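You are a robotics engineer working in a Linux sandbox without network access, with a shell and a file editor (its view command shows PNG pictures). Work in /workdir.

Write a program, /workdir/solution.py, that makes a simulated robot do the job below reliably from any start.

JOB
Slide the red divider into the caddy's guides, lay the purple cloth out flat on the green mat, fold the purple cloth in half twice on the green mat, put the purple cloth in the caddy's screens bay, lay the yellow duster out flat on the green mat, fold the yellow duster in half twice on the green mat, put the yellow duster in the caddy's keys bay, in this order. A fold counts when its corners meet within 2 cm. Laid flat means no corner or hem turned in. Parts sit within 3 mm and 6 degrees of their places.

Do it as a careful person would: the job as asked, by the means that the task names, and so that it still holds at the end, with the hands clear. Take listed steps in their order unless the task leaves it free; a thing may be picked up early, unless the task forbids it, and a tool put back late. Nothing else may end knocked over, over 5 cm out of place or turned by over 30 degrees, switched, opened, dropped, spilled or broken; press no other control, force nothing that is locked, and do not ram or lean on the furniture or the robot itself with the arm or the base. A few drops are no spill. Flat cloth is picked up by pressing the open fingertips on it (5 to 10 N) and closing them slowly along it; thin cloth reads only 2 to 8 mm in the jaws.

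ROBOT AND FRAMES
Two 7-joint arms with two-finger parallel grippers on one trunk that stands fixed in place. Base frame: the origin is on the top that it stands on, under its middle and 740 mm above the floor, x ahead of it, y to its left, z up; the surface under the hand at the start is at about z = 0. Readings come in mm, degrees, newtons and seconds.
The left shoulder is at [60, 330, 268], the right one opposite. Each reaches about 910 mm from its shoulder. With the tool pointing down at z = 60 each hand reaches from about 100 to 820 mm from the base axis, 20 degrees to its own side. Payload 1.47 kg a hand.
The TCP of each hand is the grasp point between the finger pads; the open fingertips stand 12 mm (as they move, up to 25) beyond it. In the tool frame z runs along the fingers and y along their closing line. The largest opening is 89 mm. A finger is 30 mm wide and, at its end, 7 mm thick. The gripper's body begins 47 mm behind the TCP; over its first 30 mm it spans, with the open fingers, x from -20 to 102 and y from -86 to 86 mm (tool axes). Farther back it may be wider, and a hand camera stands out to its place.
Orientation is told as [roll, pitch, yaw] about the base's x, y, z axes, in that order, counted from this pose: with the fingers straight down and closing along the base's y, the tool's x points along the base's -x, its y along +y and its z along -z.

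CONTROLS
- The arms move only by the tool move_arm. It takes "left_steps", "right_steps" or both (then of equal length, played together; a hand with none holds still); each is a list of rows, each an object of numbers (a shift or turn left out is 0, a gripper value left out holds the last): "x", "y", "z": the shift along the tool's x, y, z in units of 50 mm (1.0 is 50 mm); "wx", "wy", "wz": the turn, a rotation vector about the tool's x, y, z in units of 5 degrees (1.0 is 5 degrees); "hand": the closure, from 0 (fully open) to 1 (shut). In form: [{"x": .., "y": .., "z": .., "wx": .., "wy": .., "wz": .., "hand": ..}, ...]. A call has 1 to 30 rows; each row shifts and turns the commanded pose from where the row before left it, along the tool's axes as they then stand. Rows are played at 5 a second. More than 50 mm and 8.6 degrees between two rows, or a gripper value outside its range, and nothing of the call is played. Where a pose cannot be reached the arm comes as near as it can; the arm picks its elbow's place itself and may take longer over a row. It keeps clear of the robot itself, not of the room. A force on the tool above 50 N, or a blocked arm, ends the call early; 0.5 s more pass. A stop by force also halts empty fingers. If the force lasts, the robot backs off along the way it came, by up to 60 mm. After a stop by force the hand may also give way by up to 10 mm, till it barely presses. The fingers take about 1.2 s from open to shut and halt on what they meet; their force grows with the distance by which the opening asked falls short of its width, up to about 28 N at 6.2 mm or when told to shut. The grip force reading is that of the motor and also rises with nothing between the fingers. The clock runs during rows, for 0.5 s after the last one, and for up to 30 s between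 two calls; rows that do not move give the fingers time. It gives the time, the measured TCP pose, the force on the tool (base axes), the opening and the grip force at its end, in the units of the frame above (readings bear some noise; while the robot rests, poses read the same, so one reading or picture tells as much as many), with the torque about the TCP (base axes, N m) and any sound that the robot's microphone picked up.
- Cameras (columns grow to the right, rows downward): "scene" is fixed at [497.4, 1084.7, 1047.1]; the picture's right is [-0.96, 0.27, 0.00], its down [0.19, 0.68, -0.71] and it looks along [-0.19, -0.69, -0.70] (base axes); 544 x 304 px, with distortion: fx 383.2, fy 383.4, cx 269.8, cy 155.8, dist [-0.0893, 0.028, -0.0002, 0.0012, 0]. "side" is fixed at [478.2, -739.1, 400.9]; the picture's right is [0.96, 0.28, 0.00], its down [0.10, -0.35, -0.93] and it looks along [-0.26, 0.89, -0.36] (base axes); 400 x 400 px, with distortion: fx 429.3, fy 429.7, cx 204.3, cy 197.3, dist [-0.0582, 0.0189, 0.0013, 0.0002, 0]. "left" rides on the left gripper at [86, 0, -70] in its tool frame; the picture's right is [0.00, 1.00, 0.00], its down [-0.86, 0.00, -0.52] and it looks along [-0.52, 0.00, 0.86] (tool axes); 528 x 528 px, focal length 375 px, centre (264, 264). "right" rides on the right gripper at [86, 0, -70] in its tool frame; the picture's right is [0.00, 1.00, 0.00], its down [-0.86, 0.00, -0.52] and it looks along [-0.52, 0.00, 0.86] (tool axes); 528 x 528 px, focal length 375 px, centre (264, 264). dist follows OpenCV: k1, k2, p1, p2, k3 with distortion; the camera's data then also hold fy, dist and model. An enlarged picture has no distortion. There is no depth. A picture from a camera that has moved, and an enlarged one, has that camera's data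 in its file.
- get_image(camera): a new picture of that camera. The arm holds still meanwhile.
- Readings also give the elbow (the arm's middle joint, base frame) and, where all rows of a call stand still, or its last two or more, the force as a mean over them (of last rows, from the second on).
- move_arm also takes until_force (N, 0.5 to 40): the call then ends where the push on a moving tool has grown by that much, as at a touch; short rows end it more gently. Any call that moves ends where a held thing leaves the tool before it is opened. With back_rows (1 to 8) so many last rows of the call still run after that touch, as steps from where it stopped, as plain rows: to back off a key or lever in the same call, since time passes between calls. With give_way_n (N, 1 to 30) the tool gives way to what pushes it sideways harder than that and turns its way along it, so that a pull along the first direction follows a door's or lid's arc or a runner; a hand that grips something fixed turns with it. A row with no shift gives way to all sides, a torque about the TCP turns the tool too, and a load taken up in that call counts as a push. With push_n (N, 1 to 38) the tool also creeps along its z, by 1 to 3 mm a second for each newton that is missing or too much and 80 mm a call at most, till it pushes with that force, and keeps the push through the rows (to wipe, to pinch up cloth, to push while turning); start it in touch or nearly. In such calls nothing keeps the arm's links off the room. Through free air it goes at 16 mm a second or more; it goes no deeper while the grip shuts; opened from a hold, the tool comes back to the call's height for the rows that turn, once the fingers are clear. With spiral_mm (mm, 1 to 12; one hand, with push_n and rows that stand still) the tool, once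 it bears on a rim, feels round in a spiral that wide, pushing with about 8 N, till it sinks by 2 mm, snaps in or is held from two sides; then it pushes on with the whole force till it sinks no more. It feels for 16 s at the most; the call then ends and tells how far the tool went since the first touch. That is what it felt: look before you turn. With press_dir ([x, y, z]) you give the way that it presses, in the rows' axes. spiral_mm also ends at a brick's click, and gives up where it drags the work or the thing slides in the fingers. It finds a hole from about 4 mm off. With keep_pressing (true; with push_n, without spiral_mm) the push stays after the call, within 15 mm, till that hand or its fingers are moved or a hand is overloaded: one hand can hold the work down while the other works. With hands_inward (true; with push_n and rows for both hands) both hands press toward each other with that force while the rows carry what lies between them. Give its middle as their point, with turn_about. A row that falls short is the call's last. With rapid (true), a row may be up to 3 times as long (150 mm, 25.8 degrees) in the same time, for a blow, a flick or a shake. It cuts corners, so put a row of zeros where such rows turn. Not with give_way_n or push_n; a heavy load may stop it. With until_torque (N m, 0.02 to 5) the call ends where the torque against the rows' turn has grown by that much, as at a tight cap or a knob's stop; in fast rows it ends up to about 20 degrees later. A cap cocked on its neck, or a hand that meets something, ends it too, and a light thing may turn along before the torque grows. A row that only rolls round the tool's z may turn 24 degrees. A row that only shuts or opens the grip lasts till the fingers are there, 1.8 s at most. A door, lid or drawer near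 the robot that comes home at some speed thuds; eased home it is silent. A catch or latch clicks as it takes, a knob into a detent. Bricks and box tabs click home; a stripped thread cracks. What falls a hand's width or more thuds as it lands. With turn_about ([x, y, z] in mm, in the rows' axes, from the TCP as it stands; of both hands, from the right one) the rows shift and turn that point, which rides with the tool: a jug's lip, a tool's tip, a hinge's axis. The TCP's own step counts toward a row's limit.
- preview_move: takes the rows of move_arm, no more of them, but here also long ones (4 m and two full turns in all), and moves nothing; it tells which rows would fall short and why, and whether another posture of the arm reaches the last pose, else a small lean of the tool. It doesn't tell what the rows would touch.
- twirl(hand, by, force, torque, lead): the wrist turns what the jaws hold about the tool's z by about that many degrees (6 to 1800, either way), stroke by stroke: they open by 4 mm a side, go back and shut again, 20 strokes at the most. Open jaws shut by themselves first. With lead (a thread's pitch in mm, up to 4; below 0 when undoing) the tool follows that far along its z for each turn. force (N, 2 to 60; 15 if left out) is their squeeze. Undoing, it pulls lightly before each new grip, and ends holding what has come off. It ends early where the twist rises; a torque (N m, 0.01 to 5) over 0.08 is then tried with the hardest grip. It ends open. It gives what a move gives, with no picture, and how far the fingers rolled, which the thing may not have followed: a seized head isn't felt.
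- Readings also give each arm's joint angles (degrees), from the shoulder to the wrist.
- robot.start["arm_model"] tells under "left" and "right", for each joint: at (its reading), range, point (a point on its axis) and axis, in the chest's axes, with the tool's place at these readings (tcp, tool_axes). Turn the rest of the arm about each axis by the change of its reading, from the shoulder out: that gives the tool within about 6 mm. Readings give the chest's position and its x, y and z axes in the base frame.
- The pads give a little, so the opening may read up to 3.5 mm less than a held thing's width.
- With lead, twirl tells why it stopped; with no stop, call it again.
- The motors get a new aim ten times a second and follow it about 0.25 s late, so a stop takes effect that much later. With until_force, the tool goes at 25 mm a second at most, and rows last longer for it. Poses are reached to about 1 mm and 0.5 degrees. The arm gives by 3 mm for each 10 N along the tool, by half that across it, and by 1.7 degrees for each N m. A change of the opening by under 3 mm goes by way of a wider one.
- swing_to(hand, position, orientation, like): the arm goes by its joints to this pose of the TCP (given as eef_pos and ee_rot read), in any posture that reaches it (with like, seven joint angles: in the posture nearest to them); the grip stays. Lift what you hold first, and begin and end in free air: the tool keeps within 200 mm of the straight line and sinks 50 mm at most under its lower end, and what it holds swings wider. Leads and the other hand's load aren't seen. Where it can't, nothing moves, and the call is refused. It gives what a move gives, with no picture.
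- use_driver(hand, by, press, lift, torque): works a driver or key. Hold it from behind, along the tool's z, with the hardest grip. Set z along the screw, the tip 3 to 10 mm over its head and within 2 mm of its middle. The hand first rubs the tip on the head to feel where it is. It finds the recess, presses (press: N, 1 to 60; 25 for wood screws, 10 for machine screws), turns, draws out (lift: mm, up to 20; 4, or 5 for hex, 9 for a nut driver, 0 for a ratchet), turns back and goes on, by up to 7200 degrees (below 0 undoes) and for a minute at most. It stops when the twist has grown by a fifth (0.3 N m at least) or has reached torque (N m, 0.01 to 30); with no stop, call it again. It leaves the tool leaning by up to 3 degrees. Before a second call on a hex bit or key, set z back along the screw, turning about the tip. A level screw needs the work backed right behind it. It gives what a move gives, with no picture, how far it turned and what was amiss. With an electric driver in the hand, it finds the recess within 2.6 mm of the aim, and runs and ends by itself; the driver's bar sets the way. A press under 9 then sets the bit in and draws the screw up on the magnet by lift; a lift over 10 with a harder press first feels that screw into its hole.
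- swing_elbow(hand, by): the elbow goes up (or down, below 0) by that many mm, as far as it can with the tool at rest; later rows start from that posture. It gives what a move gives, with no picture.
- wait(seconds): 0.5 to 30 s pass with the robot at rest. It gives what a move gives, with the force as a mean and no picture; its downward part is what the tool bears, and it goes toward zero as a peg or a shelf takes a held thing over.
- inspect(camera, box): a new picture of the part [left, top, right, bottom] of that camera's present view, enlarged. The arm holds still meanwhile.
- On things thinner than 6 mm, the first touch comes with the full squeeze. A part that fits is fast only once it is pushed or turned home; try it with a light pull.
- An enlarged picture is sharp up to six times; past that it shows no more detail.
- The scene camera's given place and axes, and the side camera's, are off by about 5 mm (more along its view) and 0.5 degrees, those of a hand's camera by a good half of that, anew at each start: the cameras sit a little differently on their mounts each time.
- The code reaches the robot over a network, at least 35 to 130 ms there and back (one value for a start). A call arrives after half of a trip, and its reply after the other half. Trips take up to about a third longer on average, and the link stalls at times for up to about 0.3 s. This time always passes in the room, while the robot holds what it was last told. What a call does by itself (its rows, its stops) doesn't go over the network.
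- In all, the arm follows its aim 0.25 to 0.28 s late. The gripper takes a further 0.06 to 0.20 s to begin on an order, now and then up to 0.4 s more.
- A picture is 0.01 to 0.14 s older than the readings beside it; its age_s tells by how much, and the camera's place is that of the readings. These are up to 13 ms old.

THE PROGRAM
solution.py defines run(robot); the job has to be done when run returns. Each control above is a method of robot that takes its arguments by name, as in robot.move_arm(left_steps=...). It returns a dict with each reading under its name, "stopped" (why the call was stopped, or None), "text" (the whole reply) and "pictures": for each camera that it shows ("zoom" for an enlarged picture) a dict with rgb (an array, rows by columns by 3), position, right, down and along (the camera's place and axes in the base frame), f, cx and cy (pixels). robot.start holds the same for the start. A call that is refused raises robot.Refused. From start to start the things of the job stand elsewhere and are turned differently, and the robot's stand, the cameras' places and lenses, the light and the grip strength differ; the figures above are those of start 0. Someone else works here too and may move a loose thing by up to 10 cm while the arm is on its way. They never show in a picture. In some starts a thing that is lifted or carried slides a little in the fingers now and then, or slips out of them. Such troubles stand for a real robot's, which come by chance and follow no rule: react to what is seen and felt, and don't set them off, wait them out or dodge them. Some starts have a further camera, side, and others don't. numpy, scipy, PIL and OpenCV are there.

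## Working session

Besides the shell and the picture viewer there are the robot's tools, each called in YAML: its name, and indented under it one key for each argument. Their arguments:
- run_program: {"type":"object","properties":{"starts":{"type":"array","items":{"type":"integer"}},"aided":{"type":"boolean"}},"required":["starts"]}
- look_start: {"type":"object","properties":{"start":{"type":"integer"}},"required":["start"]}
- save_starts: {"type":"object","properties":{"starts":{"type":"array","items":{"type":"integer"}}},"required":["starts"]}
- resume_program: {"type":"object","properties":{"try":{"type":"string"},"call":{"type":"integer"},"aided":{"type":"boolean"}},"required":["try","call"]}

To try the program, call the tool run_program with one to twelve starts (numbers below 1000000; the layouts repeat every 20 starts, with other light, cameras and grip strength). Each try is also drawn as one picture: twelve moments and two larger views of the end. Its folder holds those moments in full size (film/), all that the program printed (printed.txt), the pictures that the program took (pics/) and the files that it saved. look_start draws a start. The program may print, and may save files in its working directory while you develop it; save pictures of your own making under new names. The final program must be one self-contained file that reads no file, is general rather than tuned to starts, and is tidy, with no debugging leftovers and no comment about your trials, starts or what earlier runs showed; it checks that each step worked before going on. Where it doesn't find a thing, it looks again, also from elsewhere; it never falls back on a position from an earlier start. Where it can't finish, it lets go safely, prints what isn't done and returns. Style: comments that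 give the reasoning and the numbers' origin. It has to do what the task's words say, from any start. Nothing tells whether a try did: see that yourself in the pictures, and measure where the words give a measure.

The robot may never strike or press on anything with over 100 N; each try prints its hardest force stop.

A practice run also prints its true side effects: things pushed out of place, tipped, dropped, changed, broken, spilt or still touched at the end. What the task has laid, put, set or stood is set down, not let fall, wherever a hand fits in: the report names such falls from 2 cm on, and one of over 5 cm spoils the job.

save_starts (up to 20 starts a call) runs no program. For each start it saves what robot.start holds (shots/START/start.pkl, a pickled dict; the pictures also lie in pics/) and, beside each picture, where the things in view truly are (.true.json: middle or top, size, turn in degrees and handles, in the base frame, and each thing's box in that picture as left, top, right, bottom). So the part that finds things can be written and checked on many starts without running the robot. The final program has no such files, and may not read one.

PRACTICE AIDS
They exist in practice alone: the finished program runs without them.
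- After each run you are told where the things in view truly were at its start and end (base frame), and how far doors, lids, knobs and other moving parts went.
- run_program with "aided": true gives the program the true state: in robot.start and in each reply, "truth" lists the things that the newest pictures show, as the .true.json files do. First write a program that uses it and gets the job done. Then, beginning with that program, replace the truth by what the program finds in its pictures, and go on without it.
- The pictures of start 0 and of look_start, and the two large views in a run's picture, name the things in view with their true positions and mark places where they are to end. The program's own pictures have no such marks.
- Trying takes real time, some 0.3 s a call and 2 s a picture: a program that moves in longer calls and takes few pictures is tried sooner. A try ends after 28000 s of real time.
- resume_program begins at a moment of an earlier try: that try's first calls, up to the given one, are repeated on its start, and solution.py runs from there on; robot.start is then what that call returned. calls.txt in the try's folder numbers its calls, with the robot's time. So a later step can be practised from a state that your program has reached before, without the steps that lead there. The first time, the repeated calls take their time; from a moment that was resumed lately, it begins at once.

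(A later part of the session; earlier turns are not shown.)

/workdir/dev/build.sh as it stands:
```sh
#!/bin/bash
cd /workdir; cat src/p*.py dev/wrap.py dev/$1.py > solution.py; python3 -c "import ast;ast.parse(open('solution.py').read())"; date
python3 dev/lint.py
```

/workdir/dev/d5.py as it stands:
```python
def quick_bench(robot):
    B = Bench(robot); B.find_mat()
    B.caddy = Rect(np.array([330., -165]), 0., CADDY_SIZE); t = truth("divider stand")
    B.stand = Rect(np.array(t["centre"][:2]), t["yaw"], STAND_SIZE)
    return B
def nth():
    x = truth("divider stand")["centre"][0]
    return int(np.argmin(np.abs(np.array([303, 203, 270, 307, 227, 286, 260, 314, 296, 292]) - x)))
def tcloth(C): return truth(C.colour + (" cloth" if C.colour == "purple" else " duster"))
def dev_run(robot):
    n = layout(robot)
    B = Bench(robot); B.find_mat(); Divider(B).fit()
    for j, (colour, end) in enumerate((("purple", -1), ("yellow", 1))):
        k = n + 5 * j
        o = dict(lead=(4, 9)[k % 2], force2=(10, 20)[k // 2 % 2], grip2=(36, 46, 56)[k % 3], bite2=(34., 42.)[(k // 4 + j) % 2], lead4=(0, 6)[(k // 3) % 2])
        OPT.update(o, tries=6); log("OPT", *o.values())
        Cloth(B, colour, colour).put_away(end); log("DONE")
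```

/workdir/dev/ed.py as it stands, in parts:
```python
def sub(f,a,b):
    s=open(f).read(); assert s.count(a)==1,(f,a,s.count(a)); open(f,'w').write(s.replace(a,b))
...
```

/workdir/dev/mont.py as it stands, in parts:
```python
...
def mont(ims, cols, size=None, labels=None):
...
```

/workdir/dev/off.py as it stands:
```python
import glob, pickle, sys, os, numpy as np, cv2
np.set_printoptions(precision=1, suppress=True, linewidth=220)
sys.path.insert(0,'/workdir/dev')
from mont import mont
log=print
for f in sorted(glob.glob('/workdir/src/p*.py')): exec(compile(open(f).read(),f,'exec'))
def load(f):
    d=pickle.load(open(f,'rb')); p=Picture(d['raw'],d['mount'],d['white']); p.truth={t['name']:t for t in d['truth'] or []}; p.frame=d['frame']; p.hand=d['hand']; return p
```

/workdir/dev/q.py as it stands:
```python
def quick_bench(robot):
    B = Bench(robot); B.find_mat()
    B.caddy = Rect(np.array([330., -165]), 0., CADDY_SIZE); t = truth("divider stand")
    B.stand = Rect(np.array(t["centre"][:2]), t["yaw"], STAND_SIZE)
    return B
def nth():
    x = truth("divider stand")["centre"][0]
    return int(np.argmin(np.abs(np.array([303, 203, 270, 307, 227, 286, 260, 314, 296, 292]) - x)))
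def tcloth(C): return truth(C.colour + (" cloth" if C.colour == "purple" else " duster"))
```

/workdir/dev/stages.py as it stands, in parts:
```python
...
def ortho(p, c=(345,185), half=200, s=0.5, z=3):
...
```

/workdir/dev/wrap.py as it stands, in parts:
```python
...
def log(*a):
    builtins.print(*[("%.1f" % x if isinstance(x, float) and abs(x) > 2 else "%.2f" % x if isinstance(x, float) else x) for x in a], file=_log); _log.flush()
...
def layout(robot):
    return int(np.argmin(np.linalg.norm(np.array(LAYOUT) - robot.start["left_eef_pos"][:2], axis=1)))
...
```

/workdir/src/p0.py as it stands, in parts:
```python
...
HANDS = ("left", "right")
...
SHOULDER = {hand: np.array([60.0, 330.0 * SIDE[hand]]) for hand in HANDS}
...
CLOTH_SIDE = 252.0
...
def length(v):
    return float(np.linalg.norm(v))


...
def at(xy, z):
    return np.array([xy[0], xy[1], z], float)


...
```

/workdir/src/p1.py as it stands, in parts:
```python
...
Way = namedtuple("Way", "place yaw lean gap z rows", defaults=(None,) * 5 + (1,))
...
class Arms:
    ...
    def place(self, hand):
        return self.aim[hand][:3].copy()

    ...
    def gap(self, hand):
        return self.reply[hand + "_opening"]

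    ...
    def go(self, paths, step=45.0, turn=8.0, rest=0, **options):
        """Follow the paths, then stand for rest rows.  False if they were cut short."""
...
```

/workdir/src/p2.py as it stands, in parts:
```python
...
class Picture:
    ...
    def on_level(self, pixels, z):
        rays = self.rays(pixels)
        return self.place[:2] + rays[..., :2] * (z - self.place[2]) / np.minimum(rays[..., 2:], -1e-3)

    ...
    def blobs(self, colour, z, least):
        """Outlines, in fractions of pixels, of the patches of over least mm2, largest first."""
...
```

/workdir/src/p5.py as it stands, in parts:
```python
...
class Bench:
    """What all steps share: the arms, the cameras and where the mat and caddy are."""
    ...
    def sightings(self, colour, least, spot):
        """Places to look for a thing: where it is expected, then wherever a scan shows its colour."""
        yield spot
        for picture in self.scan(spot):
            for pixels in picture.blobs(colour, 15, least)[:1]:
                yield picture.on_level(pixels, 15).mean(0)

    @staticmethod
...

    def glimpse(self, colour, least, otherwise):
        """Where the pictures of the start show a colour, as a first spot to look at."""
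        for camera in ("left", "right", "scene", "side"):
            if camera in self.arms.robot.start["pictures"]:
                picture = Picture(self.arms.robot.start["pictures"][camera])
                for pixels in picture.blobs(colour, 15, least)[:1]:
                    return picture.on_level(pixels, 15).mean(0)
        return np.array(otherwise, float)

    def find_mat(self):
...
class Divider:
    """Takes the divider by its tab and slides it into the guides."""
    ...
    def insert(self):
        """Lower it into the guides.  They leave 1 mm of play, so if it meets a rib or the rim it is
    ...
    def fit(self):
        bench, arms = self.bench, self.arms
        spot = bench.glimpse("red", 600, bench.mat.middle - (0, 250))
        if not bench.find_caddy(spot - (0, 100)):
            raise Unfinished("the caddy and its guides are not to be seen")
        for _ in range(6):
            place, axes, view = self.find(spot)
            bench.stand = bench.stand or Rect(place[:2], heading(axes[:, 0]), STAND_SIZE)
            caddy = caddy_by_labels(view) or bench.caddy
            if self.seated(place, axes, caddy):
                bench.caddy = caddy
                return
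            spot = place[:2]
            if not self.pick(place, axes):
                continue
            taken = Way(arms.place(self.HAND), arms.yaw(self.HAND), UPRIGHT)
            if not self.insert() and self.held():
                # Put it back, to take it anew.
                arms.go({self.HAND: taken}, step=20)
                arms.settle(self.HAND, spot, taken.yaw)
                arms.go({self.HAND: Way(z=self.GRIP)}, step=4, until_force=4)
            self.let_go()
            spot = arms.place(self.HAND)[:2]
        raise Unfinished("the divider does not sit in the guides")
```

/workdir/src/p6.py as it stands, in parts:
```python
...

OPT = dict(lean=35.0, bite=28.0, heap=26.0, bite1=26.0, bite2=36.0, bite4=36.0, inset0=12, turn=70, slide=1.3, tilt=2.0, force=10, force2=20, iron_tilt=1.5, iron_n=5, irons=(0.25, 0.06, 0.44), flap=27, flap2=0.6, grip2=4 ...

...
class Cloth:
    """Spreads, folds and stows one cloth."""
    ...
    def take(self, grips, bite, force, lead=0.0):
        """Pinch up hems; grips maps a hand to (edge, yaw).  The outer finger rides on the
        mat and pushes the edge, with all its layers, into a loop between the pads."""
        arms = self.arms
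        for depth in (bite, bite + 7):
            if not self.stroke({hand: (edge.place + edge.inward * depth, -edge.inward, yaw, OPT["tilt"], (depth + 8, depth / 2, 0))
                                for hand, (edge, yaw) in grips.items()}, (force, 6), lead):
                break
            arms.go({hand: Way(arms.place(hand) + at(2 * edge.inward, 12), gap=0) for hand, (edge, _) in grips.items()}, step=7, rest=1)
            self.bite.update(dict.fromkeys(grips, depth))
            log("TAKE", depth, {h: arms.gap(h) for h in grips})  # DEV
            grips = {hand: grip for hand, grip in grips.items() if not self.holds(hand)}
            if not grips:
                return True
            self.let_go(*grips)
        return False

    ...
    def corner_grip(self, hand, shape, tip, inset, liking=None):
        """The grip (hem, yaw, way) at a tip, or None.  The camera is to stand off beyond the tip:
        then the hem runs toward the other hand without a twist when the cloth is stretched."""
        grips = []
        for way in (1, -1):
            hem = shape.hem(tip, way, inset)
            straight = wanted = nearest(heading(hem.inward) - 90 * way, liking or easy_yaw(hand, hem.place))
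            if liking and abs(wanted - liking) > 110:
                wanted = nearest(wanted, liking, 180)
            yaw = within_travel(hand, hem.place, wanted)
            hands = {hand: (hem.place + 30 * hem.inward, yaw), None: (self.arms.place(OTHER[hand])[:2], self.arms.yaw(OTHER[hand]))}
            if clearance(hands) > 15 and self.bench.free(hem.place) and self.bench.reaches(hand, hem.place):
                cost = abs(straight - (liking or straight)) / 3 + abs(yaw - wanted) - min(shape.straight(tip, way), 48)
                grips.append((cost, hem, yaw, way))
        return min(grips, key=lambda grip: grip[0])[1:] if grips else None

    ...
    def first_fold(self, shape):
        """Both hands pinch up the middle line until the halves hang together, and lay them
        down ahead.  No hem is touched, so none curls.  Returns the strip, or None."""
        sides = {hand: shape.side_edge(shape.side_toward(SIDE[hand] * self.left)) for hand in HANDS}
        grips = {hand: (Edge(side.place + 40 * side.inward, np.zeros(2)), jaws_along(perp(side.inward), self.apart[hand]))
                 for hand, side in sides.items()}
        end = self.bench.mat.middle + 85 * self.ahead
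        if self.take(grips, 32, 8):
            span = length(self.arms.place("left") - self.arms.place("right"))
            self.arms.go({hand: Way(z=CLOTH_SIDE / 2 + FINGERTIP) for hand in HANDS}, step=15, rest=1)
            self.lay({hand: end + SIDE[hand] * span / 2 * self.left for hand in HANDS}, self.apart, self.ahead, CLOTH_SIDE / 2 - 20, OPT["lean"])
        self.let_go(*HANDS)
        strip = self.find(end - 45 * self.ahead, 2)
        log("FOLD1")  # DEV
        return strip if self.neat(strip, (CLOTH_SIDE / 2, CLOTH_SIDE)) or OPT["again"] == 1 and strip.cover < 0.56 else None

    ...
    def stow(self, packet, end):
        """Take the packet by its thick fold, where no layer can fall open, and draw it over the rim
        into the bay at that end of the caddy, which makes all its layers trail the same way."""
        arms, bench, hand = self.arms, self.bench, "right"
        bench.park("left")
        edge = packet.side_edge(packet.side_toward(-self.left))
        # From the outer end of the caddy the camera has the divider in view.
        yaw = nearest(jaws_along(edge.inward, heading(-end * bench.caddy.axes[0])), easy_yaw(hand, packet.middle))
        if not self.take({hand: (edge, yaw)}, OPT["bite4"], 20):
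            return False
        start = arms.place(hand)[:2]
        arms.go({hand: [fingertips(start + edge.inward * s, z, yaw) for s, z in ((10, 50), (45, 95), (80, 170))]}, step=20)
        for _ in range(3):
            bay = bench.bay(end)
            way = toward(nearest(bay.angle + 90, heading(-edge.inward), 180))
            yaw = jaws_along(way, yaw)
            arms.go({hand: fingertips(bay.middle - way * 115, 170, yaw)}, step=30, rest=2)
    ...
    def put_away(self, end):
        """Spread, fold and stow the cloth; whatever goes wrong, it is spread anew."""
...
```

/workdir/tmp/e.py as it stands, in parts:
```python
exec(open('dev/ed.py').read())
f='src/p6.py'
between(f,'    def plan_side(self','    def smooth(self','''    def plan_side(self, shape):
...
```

View /workdir/tmp/m.png

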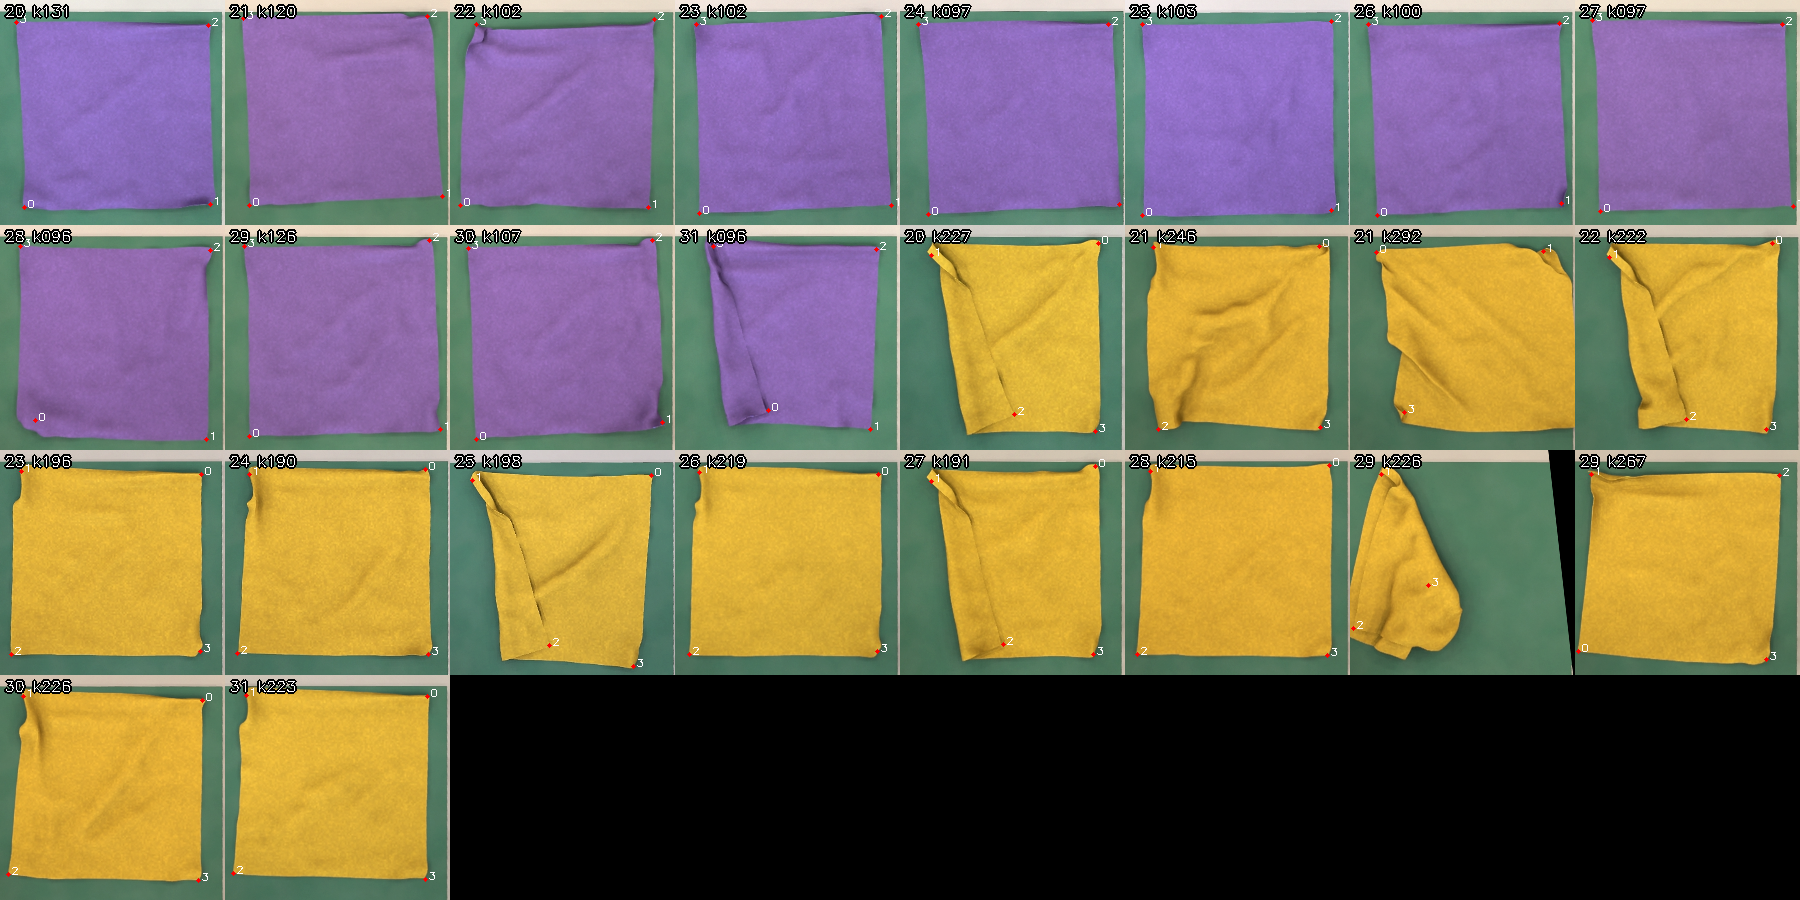

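```bash
cd /workdir && sed -n 1,60p dev/stages.py; grep -h -A0 "^DRAG" runs/044_start2{0,3,4,6}/log.txt; ls dev
```

```text
exec(open('/workdir/dev/off.py').read())
import re
def ortho(p, c=(345,185), half=200, s=0.5, z=3):
    n=int(2*half*s); u=(np.arange(n)+.5)/s-half
    Y,X=np.meshgrid(c[1]-u,c[0]-u)
    uv=p.pixels(np.dstack([X,Y,np.full_like(X,z)])).astype(np.float32)-.5
    im=cv2.remap(np.ascontiguousarray(p.raw["rgb"][:,:,::-1]),uv[...,0],uv[...,1],cv2.INTER_LINEAR)
    im=cv2.convertScaleAbs(im,alpha=min(1.8,235/np.percentile(im,99)))
    for t in p.truth.values():
        for i,k in enumerate(t.get("own_corners",[])):
            u,v=int((c[1]-k[1]+half)*s),int((c[0]-k[0]+half)*s)
            cv2.circle(im,(u,v),2,(0,0,255),-1); cv2.putText(im,"%d"%i,(u+3,v),0,0.35,(255,255,255),1)
    return im
if __name__=="__main__":
    s=float(sys.argv[1]); cols=int(sys.argv[2]); ims=[];L=[]
    for d in sys.argv[3:]:
        d,_,sl=d.partition(':')
        txt=open(d+'/log.txt').read()
        ks=re.findall(r"SHAPE (k\d+)",txt) or re.findall(r"TRUTH (k\d+).*\nSHAPE",txt)
        if sl: ks=eval("ks[%s]"%sl)
        for k in ks:
            p=load(d+'/'+k+'.pkl'); c=p.place[:2] if abs(p.place[1]-185)>150 else (345,185)
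            ims.append(ortho(p,c,s=s)); L.append(d.split('start')[1]+' '+k)
        while len(ims)%cols and not os.environ.get('PACK'): ims.append(ims[0]*0); L.append('')
    cv2.imwrite('/workdir/tmp/m.png',mont(ims,cols,None,L))
DRAG Edge(place=array([203. , 588.6]), inward=array([ 0.7, -0.7])) 41.5
--
DRAG Edge(place=array([472.8, 391.9]), inward=array([-0.6,  0.8])) -319.7
--
DRAG Edge(place=array([202.4, 588.8]), inward=array([ 0.7, -0.7])) 41.6
--
DRAG Edge(place=array([473.7, 392.2]), inward=array([-0.6,  0.8])) -319.5
--
DRAG Edge(place=array([202.5, 586.9]), inward=array([ 0.7, -0.8])) 41.1
--
DRAG Edge(place=array([473.8, 390.6]), inward=array([-0.6,  0.8])) -319.5
--
DRAG Edge(place=array([202.5, 588.1]), inward=array([ 0.7, -0.8])) 40.8
--
DRAG Edge(place=array([473.3, 391.3]), inward=array([-0.7,  0.8])) -319.4
at.py
b5.py
b6.py
base.py
build.sh
clamp.py
corners.py
cs.py
d1.py
d2.py
d3.py
d4.py
d5.py
d6.py
dr.py
e1.py
e2.py
e3.py
e4.py
e5.py
e6.py
e7.py
e8.py
ed.py
injaw.py
jaws.py
kp.py
l.py
last.sh
lint.py
mkres.sh
mont.py
off.py
pics.py
q.py
rel.py
res.py
show.sh
st.py
stages.py
sum.py
t.sh
takes.py
unf.py
view.py
wrap.py
```

```bash
cd /workdir && cat > tmp/hp.py <<'E'
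import sys; sys.path.insert(0,'/workdir/dev')
from stages import *
ims=[];L=[]
for d in ['runs/044_start23','runs/044_start20']:
    lines=open(d+'/log.txt').read().split('\n')
    ks=[];n=0
    for l in lines:
        m=re.match(r"SHAPE (k\d+)",l)
        if m:
            k=m.group(1)
            if n>0:
                ims.append(ortho(load(d+'/'+k+'.pkl'),(330,210),210,450/420,3)); L.append(k); n-=1
        m=re.match(r"DRAG Edge\(place=array\((\[.*?\])\), inward=array\((\[.*?\])",l)
        if m:
            P=np.array(eval(m.group(1)));I=np.array(eval(m.group(2)))
            p=load(d+'/'+k+'.pkl'); c=p.place[:2]; s=450/280
            im=ortho(p,c,140,s,3); f=lambda q:(int((c[1]-q[1]+140)*s),int((c[0]-q[0]+140)*s))
            cv2.arrowedLine(im,f(P),f(P+26*I),(255,0,0),2); ims.append(im); L.append(k); n=3
ims=[cv2.resize(i,(450,450)) for i in ims]
cv2.imwrite('/workdir/tmp/m.png',mont(ims[:8]+ims[12:],4,None,L[:8]+L[12:]))
E
python3 tmp/hp.py
```

```text
(no output)
```

View /workdir/tmp/m.png

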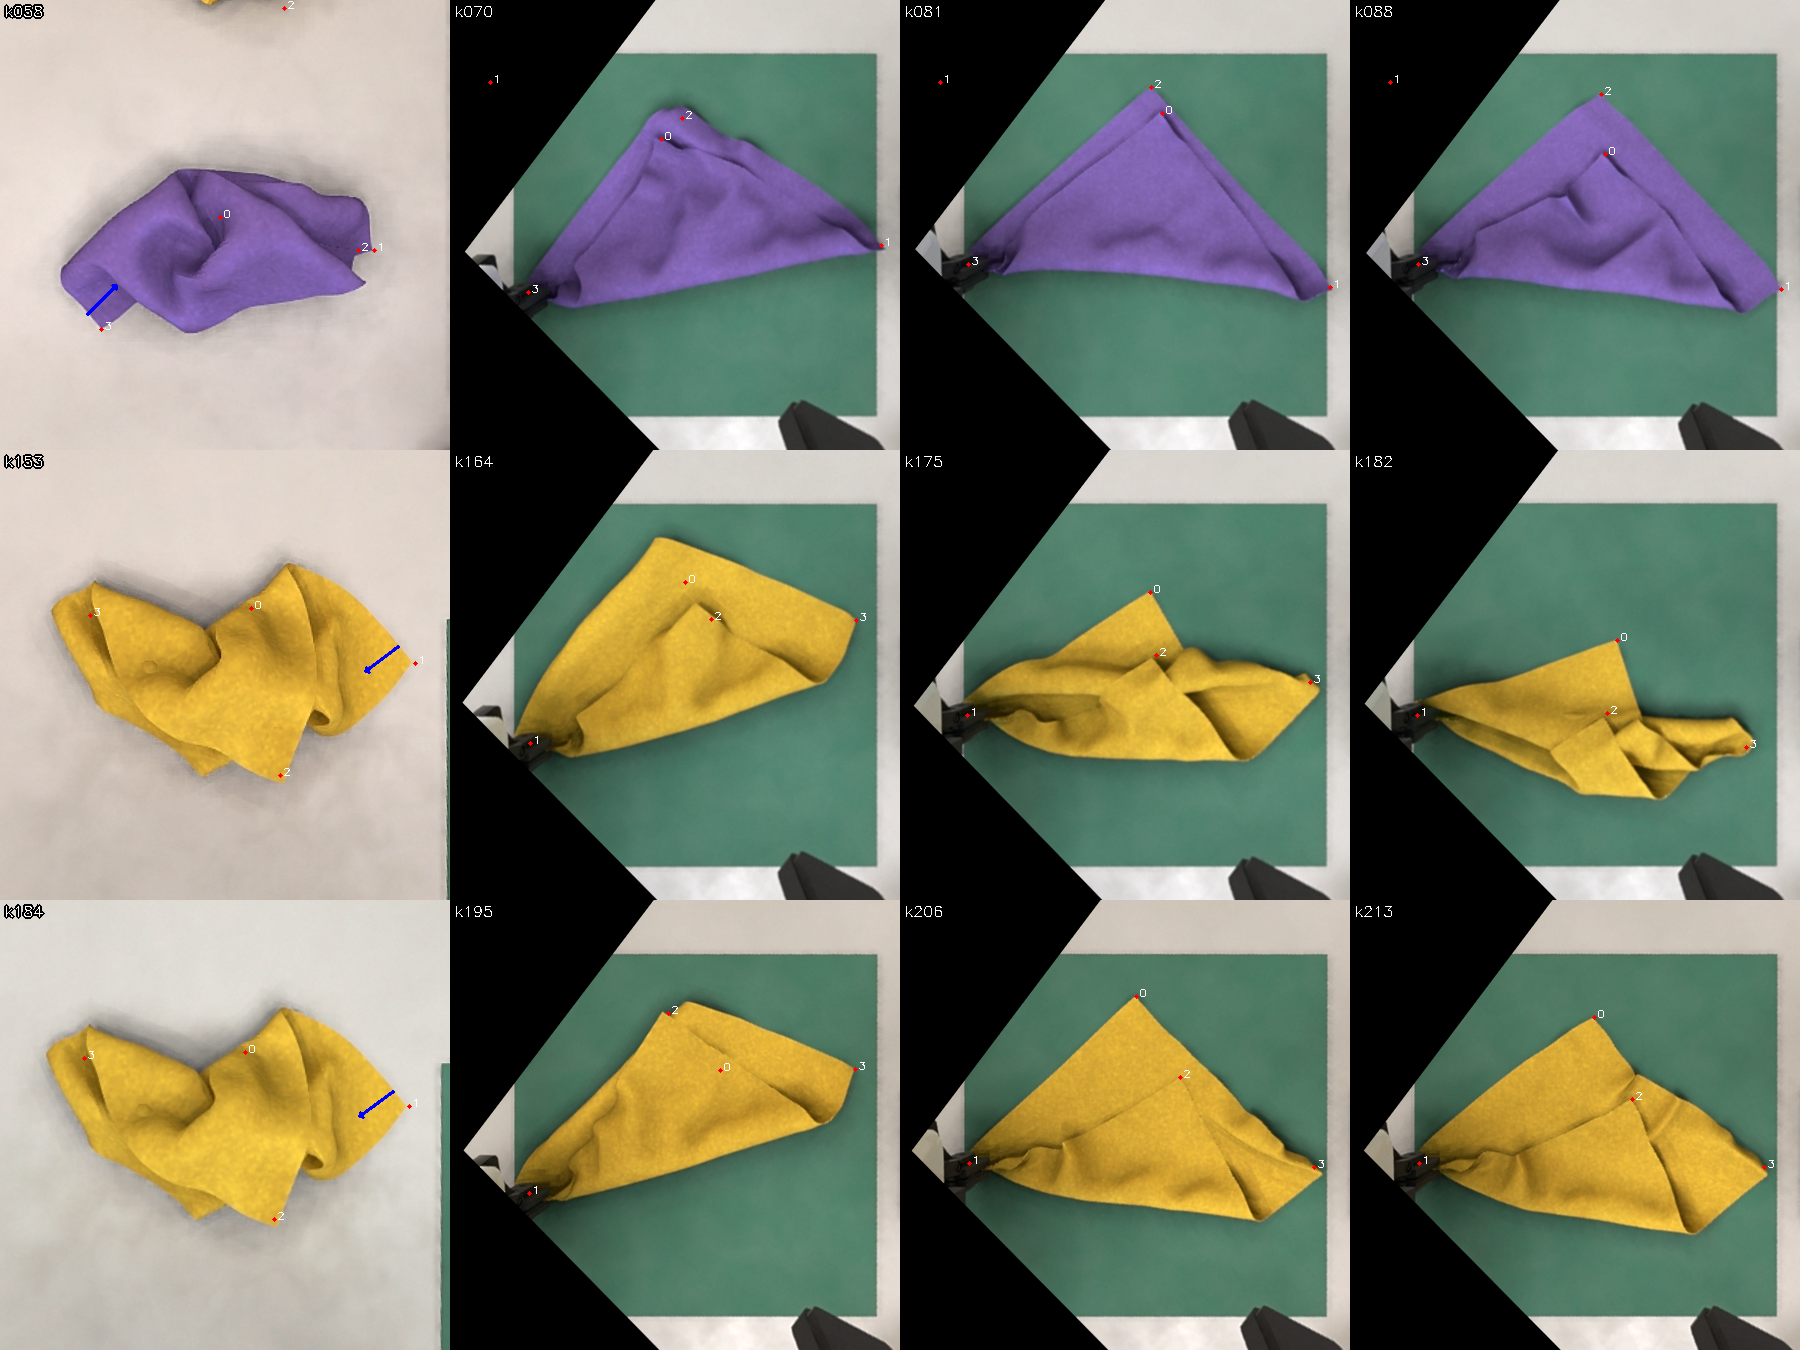

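```bash
cd /workdir && for s in 20 23 24 26 28 29; do echo == $s; grep -B8 "^JAWS" runs/044_start$s/log.txt | grep -E "mv#|TAKE" | sed -E 's/t=[0-9.]+ T=[0-9]+//; s/  +/ /g' | cut -c1-150 | grep -E "push_n|TAKE"; done; grep -h -B1 "SHAPE k\(196\|102\)" runs/044_start23/log.txt | cut -c1-220
```

```text
== 20
 mv#145 13 l [ 326.8 93.7 27.5 -179.5 0. -1.6] e[ 0.9 -5. -4.5] F[-5.8 -4.2 20.3] o22.0 {'push_n': 20} 
 mv#146 6 l [ 326.9 107. 28.5 -179.1 -0.1 -1.6] e[ 1.2 -2.2 1. ] F[ 0.1 -3.8 4.9] o8.7 {'push_n': 6} 
TAKE 42.0 {'left': 8.2}
 mv#299 13 l [ 349.4 95.3 27.4 -178.6 -0.3 -1.2] e[ 2.9 -6.4 -4.6] F[-5.2 -9.9 17.8] o23.0 {'push_n': 20} 
 mv#300 6 l [ 348.6 110.6 28.2 -178.6 -0.3 -1.8] e[ 2.4 -1.6 0.8] F[ 0.2 -3.4 5.5] o6.1 {'push_n': 6} 
TAKE 42.0 {'left': 2.2}
== 23
 mv#116 12 l [ 338.4 92.5 27.7 -178.6 -0.1 -1.9] e[ 0.9 -0.3 -4.3] F[-1.5 -1. 8.1] o15.9 {'push_n': 10} 
 mv#117 5 l [ 338.8 98.8 28.3 -178.7 -0.2 -1.7] e[ 1.5 -2.5 0.6] F[-2.2 -3.5 5.9] o4.4 {'push_n': 6} 
TAKE 34.0 {'left': 3.7}
 mv#236 12 l [ 331.9 94.8 27.5 -179.2 -0.1 -1.4] e[ 2.8 -3.1 -4.5] F[-1.2 -3.6 9.5] o15.6 {'push_n': 10} 
 mv#237 5 l [ 332.4 103.5 28.3 -179. -0.3 -1.4] e[ 3.4 -2.9 0.8] F[-0.2 -3.6 4.8] o9.6 {'push_n': 6} 
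TAKE 34.0 {'left': 9.6}
== 24
 mv#111 12 l [ 347.1 91.1 27.4 -180.1 -0.1 -1.3] e[ 1.2 -5.9 -4.6] F[-5.4 -8.8 19.9] o18.1 {'push_n': 20} 
 mv#112 5 l [ 347.1 103.3 28.2 -180. 0.1 -1.8] e[ 1.2 -2.2 0.8] F[ 0.3 -2.9 4.4] o4.7 {'push_n': 6} 
TAKE 34.0 {'left': 4.1}
 mv#268 13 l [ 340.1 91. 27.7 -178.3 -0.1 -1.6] e[ 1.2 -3.7 -4.3] F[-2.1 -4.7 9.3] o21.9 {'push_n': 10} 
 mv#269 6 l [ 340.2 102.1 29.9 -178. -0.1 -1.8] e[ 1.7 -3.1 2.2] F[ 1.2 -3.1 6.5] o4.0 {'push_n': 6} 
TAKE 42.0 {'left': 3.6}
== 26
 mv#140 13 l [ 325.2 90.4 27.4 -179.9 0.1 -1.3] e[ 0.7 -6.6 -4.6] F[-5.1 -4.6 18.2] o23.2 {'push_n': 20} 
 mv#141 6 l [ 324.9 104.2 28.5 -179.6 0. -1.7] e[ 0.5 -3.3 1.1] F[ 0.8 -5. 5.6] o10.8 {'push_n': 6} 
TAKE 42.0 {'left': 10.5}
 mv#259 13 l [ 347.9 94.8 27.5 -178.5 -0.2 -1.1] e[ 1.6 -7.2 -4.5] F[-3.8 -8.1 18. ] o22.2 {'push_n': 20} 
 mv#260 6 l [ 346.8 110.1 28.4 -178.7 -0.3 -1.4] e[ 0.7 -2.4 0.9] F[ 0.2 -3.5 4.9] o9.1 {'push_n': 6} 
TAKE 42.0 {'left': 8.8}
== 28
 mv#136 12 l [ 332.6 85.1 27.6 -175.1 0.3 -1.9] e[ 2.3 -0.7 -4.4] F[-6.3 1.5 22.5] o15.2 {'push_n': 20} 
 mv#137 5 l [ 331.6 92.5 28. -175.4 0. -1.5] e[ 2. -1.7 0.4] F[ 0.4 -3.5 4.5] o2.1 {'push_n': 6} 
TAKE 34.0 {'left': 2.1}
 mv#285 12 l [ 348.4 89.8 27.6 -179.1 -0.2 -1.7] e[ 2.2 -5.7 -4.4] F[-4.9 -2.2 19.4] o18.4 {'push_n': 20} 
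 mv#286 5 l [ 347.8 100.1 28.3 -178.9 -0.1 -1.7] e[ 1.7 -3.9 0.7] F[ 0.7 -3. 5.9] o9.9 {'push_n': 6} 
TAKE 34.0 {'left': 9.9}
== 29
 mv#140 12 l [ 339.1 92.8 27.7 -180.6 -0.1 -2.1] e[ 1.5 -2. -4.3] F[-1. -0.3 8. ] o14.4 {'push_n': 10} 
 mv#141 5 l [ 340.5 99.5 28.9 -180.6 -0. -1.8] e[ 2.8 -3.8 1.2] F[ 0.4 -3. 6.4] o4.9 {'push_n': 6} 
TAKE 34.0 {'left': 3.7}
   TRUTH k102 [[221, 286, 3], [231, 29, 3], [483, 43, 3], [473, 290, 12]] open 0.96 top 16.0
SHAPE k102 cover 0.99 corners [[469, 289], [220, 284], [232, 31], [485, 44]] sides [249.4 252.9 252.5 245.8] missing [2.7 2.3 0.4 2.8] crooked [1.2 0.7 1.3 2.5]
--
   TRUTH k196 [[472, 50, 3], [476, 289, 3], [232, 303, 4], [237, 51, 3]] open 0.94 top 15.0
SHAPE k196 cover 0.98 corners [[233, 304], [230, 49], [474, 49], [484, 298]] sides [255.2 243.6 248.9 251.3] missing [1.5 6.5 1.1 7.4] crooked [0.8 3.1 1.  8.9]
```

```bash
cd /workdir && cat dev/ed.py && python3 - <<'E'
exec(open('dev/ed.py').read())
f='src/p6.py'
sub(f,'bite4=36.0','bite4=23.0')
sub(f,'force2=20','force2=10')
sub(f,'lead=5, lead4=5','lead=4, lead4=2')
sub(f,'OPT["bite4"], 20)','OPT["bite4"], 10, OPT["lead4"])')
sub(f,'''cost = abs(straight - (liking or straight)) / 3 + abs''','''cost = (abs(straight - liking) / 3 if liking else 8 * way) + abs''')
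sub(f,'''end = self.bench.mat.middle + 85 * self.ahead''','''end = self.bench.mat.middle + 120 * self.ahead''')
sub(f,'''self.apart, self.ahead, CLOTH_SIDE / 2 - 20, OPT["lean"])''','''self.apart, 1.3 * self.ahead, CLOTH_SIDE / 2 - 20, OPT["lean"])''')
sub(f,'''                break
            arms.go({hand: Way(arms.place(hand) + at(2''','''                break
            for hand, (edge, _) in 2 * list(grips.items()):
                # Cloth that lies crosswise props the jaws open and is hardly held; a further nudge makes it buckle.
                if 5.5 < arms.gap(hand) < 12:
                    log("NOTE jam%.0f" % arms.gap(hand))  # DEV
                    arms.go({hand: [Way(gap=arms.gap(hand) + 8), Way(arms.place(hand)[:2] + 5 * edge.inward, rows=2), Way(gap=0)]}, push_n=6)
                    log("NOTE >%.0f" % arms.gap(hand))  # DEV
            arms.go({hand: Way(arms.place(hand) + at(2''')
f='src/p5.py'
sub(f,'''    def glimpse(self, colour, least, otherwise):
        """Where the pictures of the start show a colour, as a first spot to look at."""''','''    def glimpse(self, colour, least, otherwise, hands=HANDS):
        """Where the pictures of the start show a colour within these hands' reach, as a first spot to look at."""''')
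sub(f,'''                for pixels in picture.blobs(colour, 15, least)[:1]:
                    return picture.on_level(pixels, 15).mean(0)
        return np.array''','''                for pixels in picture.blobs(colour, 15, least):
                    spot = picture.on_level(pixels, 15).mean(0)
                    if any(length(spot - SHOULDER[hand]) < 650 for hand in hands):
                        return spot
        return np.array''')
sub(f,'''bench.glimpse("red", 600, bench.mat.middle - (0, 250))''','''bench.glimpse("red", 600, bench.mat.middle - (0, 250), [self.HAND])''')
E
cat > dev/b5.py <<'E'
def dev_run(robot):
    n = layout(robot)
    B = Bench(robot); B.find_mat(); Divider(B).fit()
    for j, (colour, end) in enumerate((("purple", -1), ("yellow", 1))):
        k = n + 5 * j
        o = dict(turn=(0, 35, 70)[k % 3], bite2=(25., 30., 34., 28.)[(k // 3) % 4])
        OPT.update(o, tries=4); log("OPT", *o.values())
        Cloth(B, colour, colour).put_away(end); log("DONE")
E
cat dev/q.py dev/b5.py > dev/d5.py; dev/build.sh d5
```

```text
def sub(f,a,b):
    s=open(f).read(); assert s.count(a)==1,(f,a,s.count(a)); open(f,'w').write(s.replace(a,b))
def between(f,a,b,new):
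    s=open(f).read(); i=s.index(a); j=s.index(b,i) if b else len(s); open(f,'w').write(s[:i]+new+s[j:])
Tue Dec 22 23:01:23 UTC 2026
attr? from_matrix 463
attr? from_matrix 181
unused ['quick_bench', 'nth', 'tcloth']
opt {'arc'}
```

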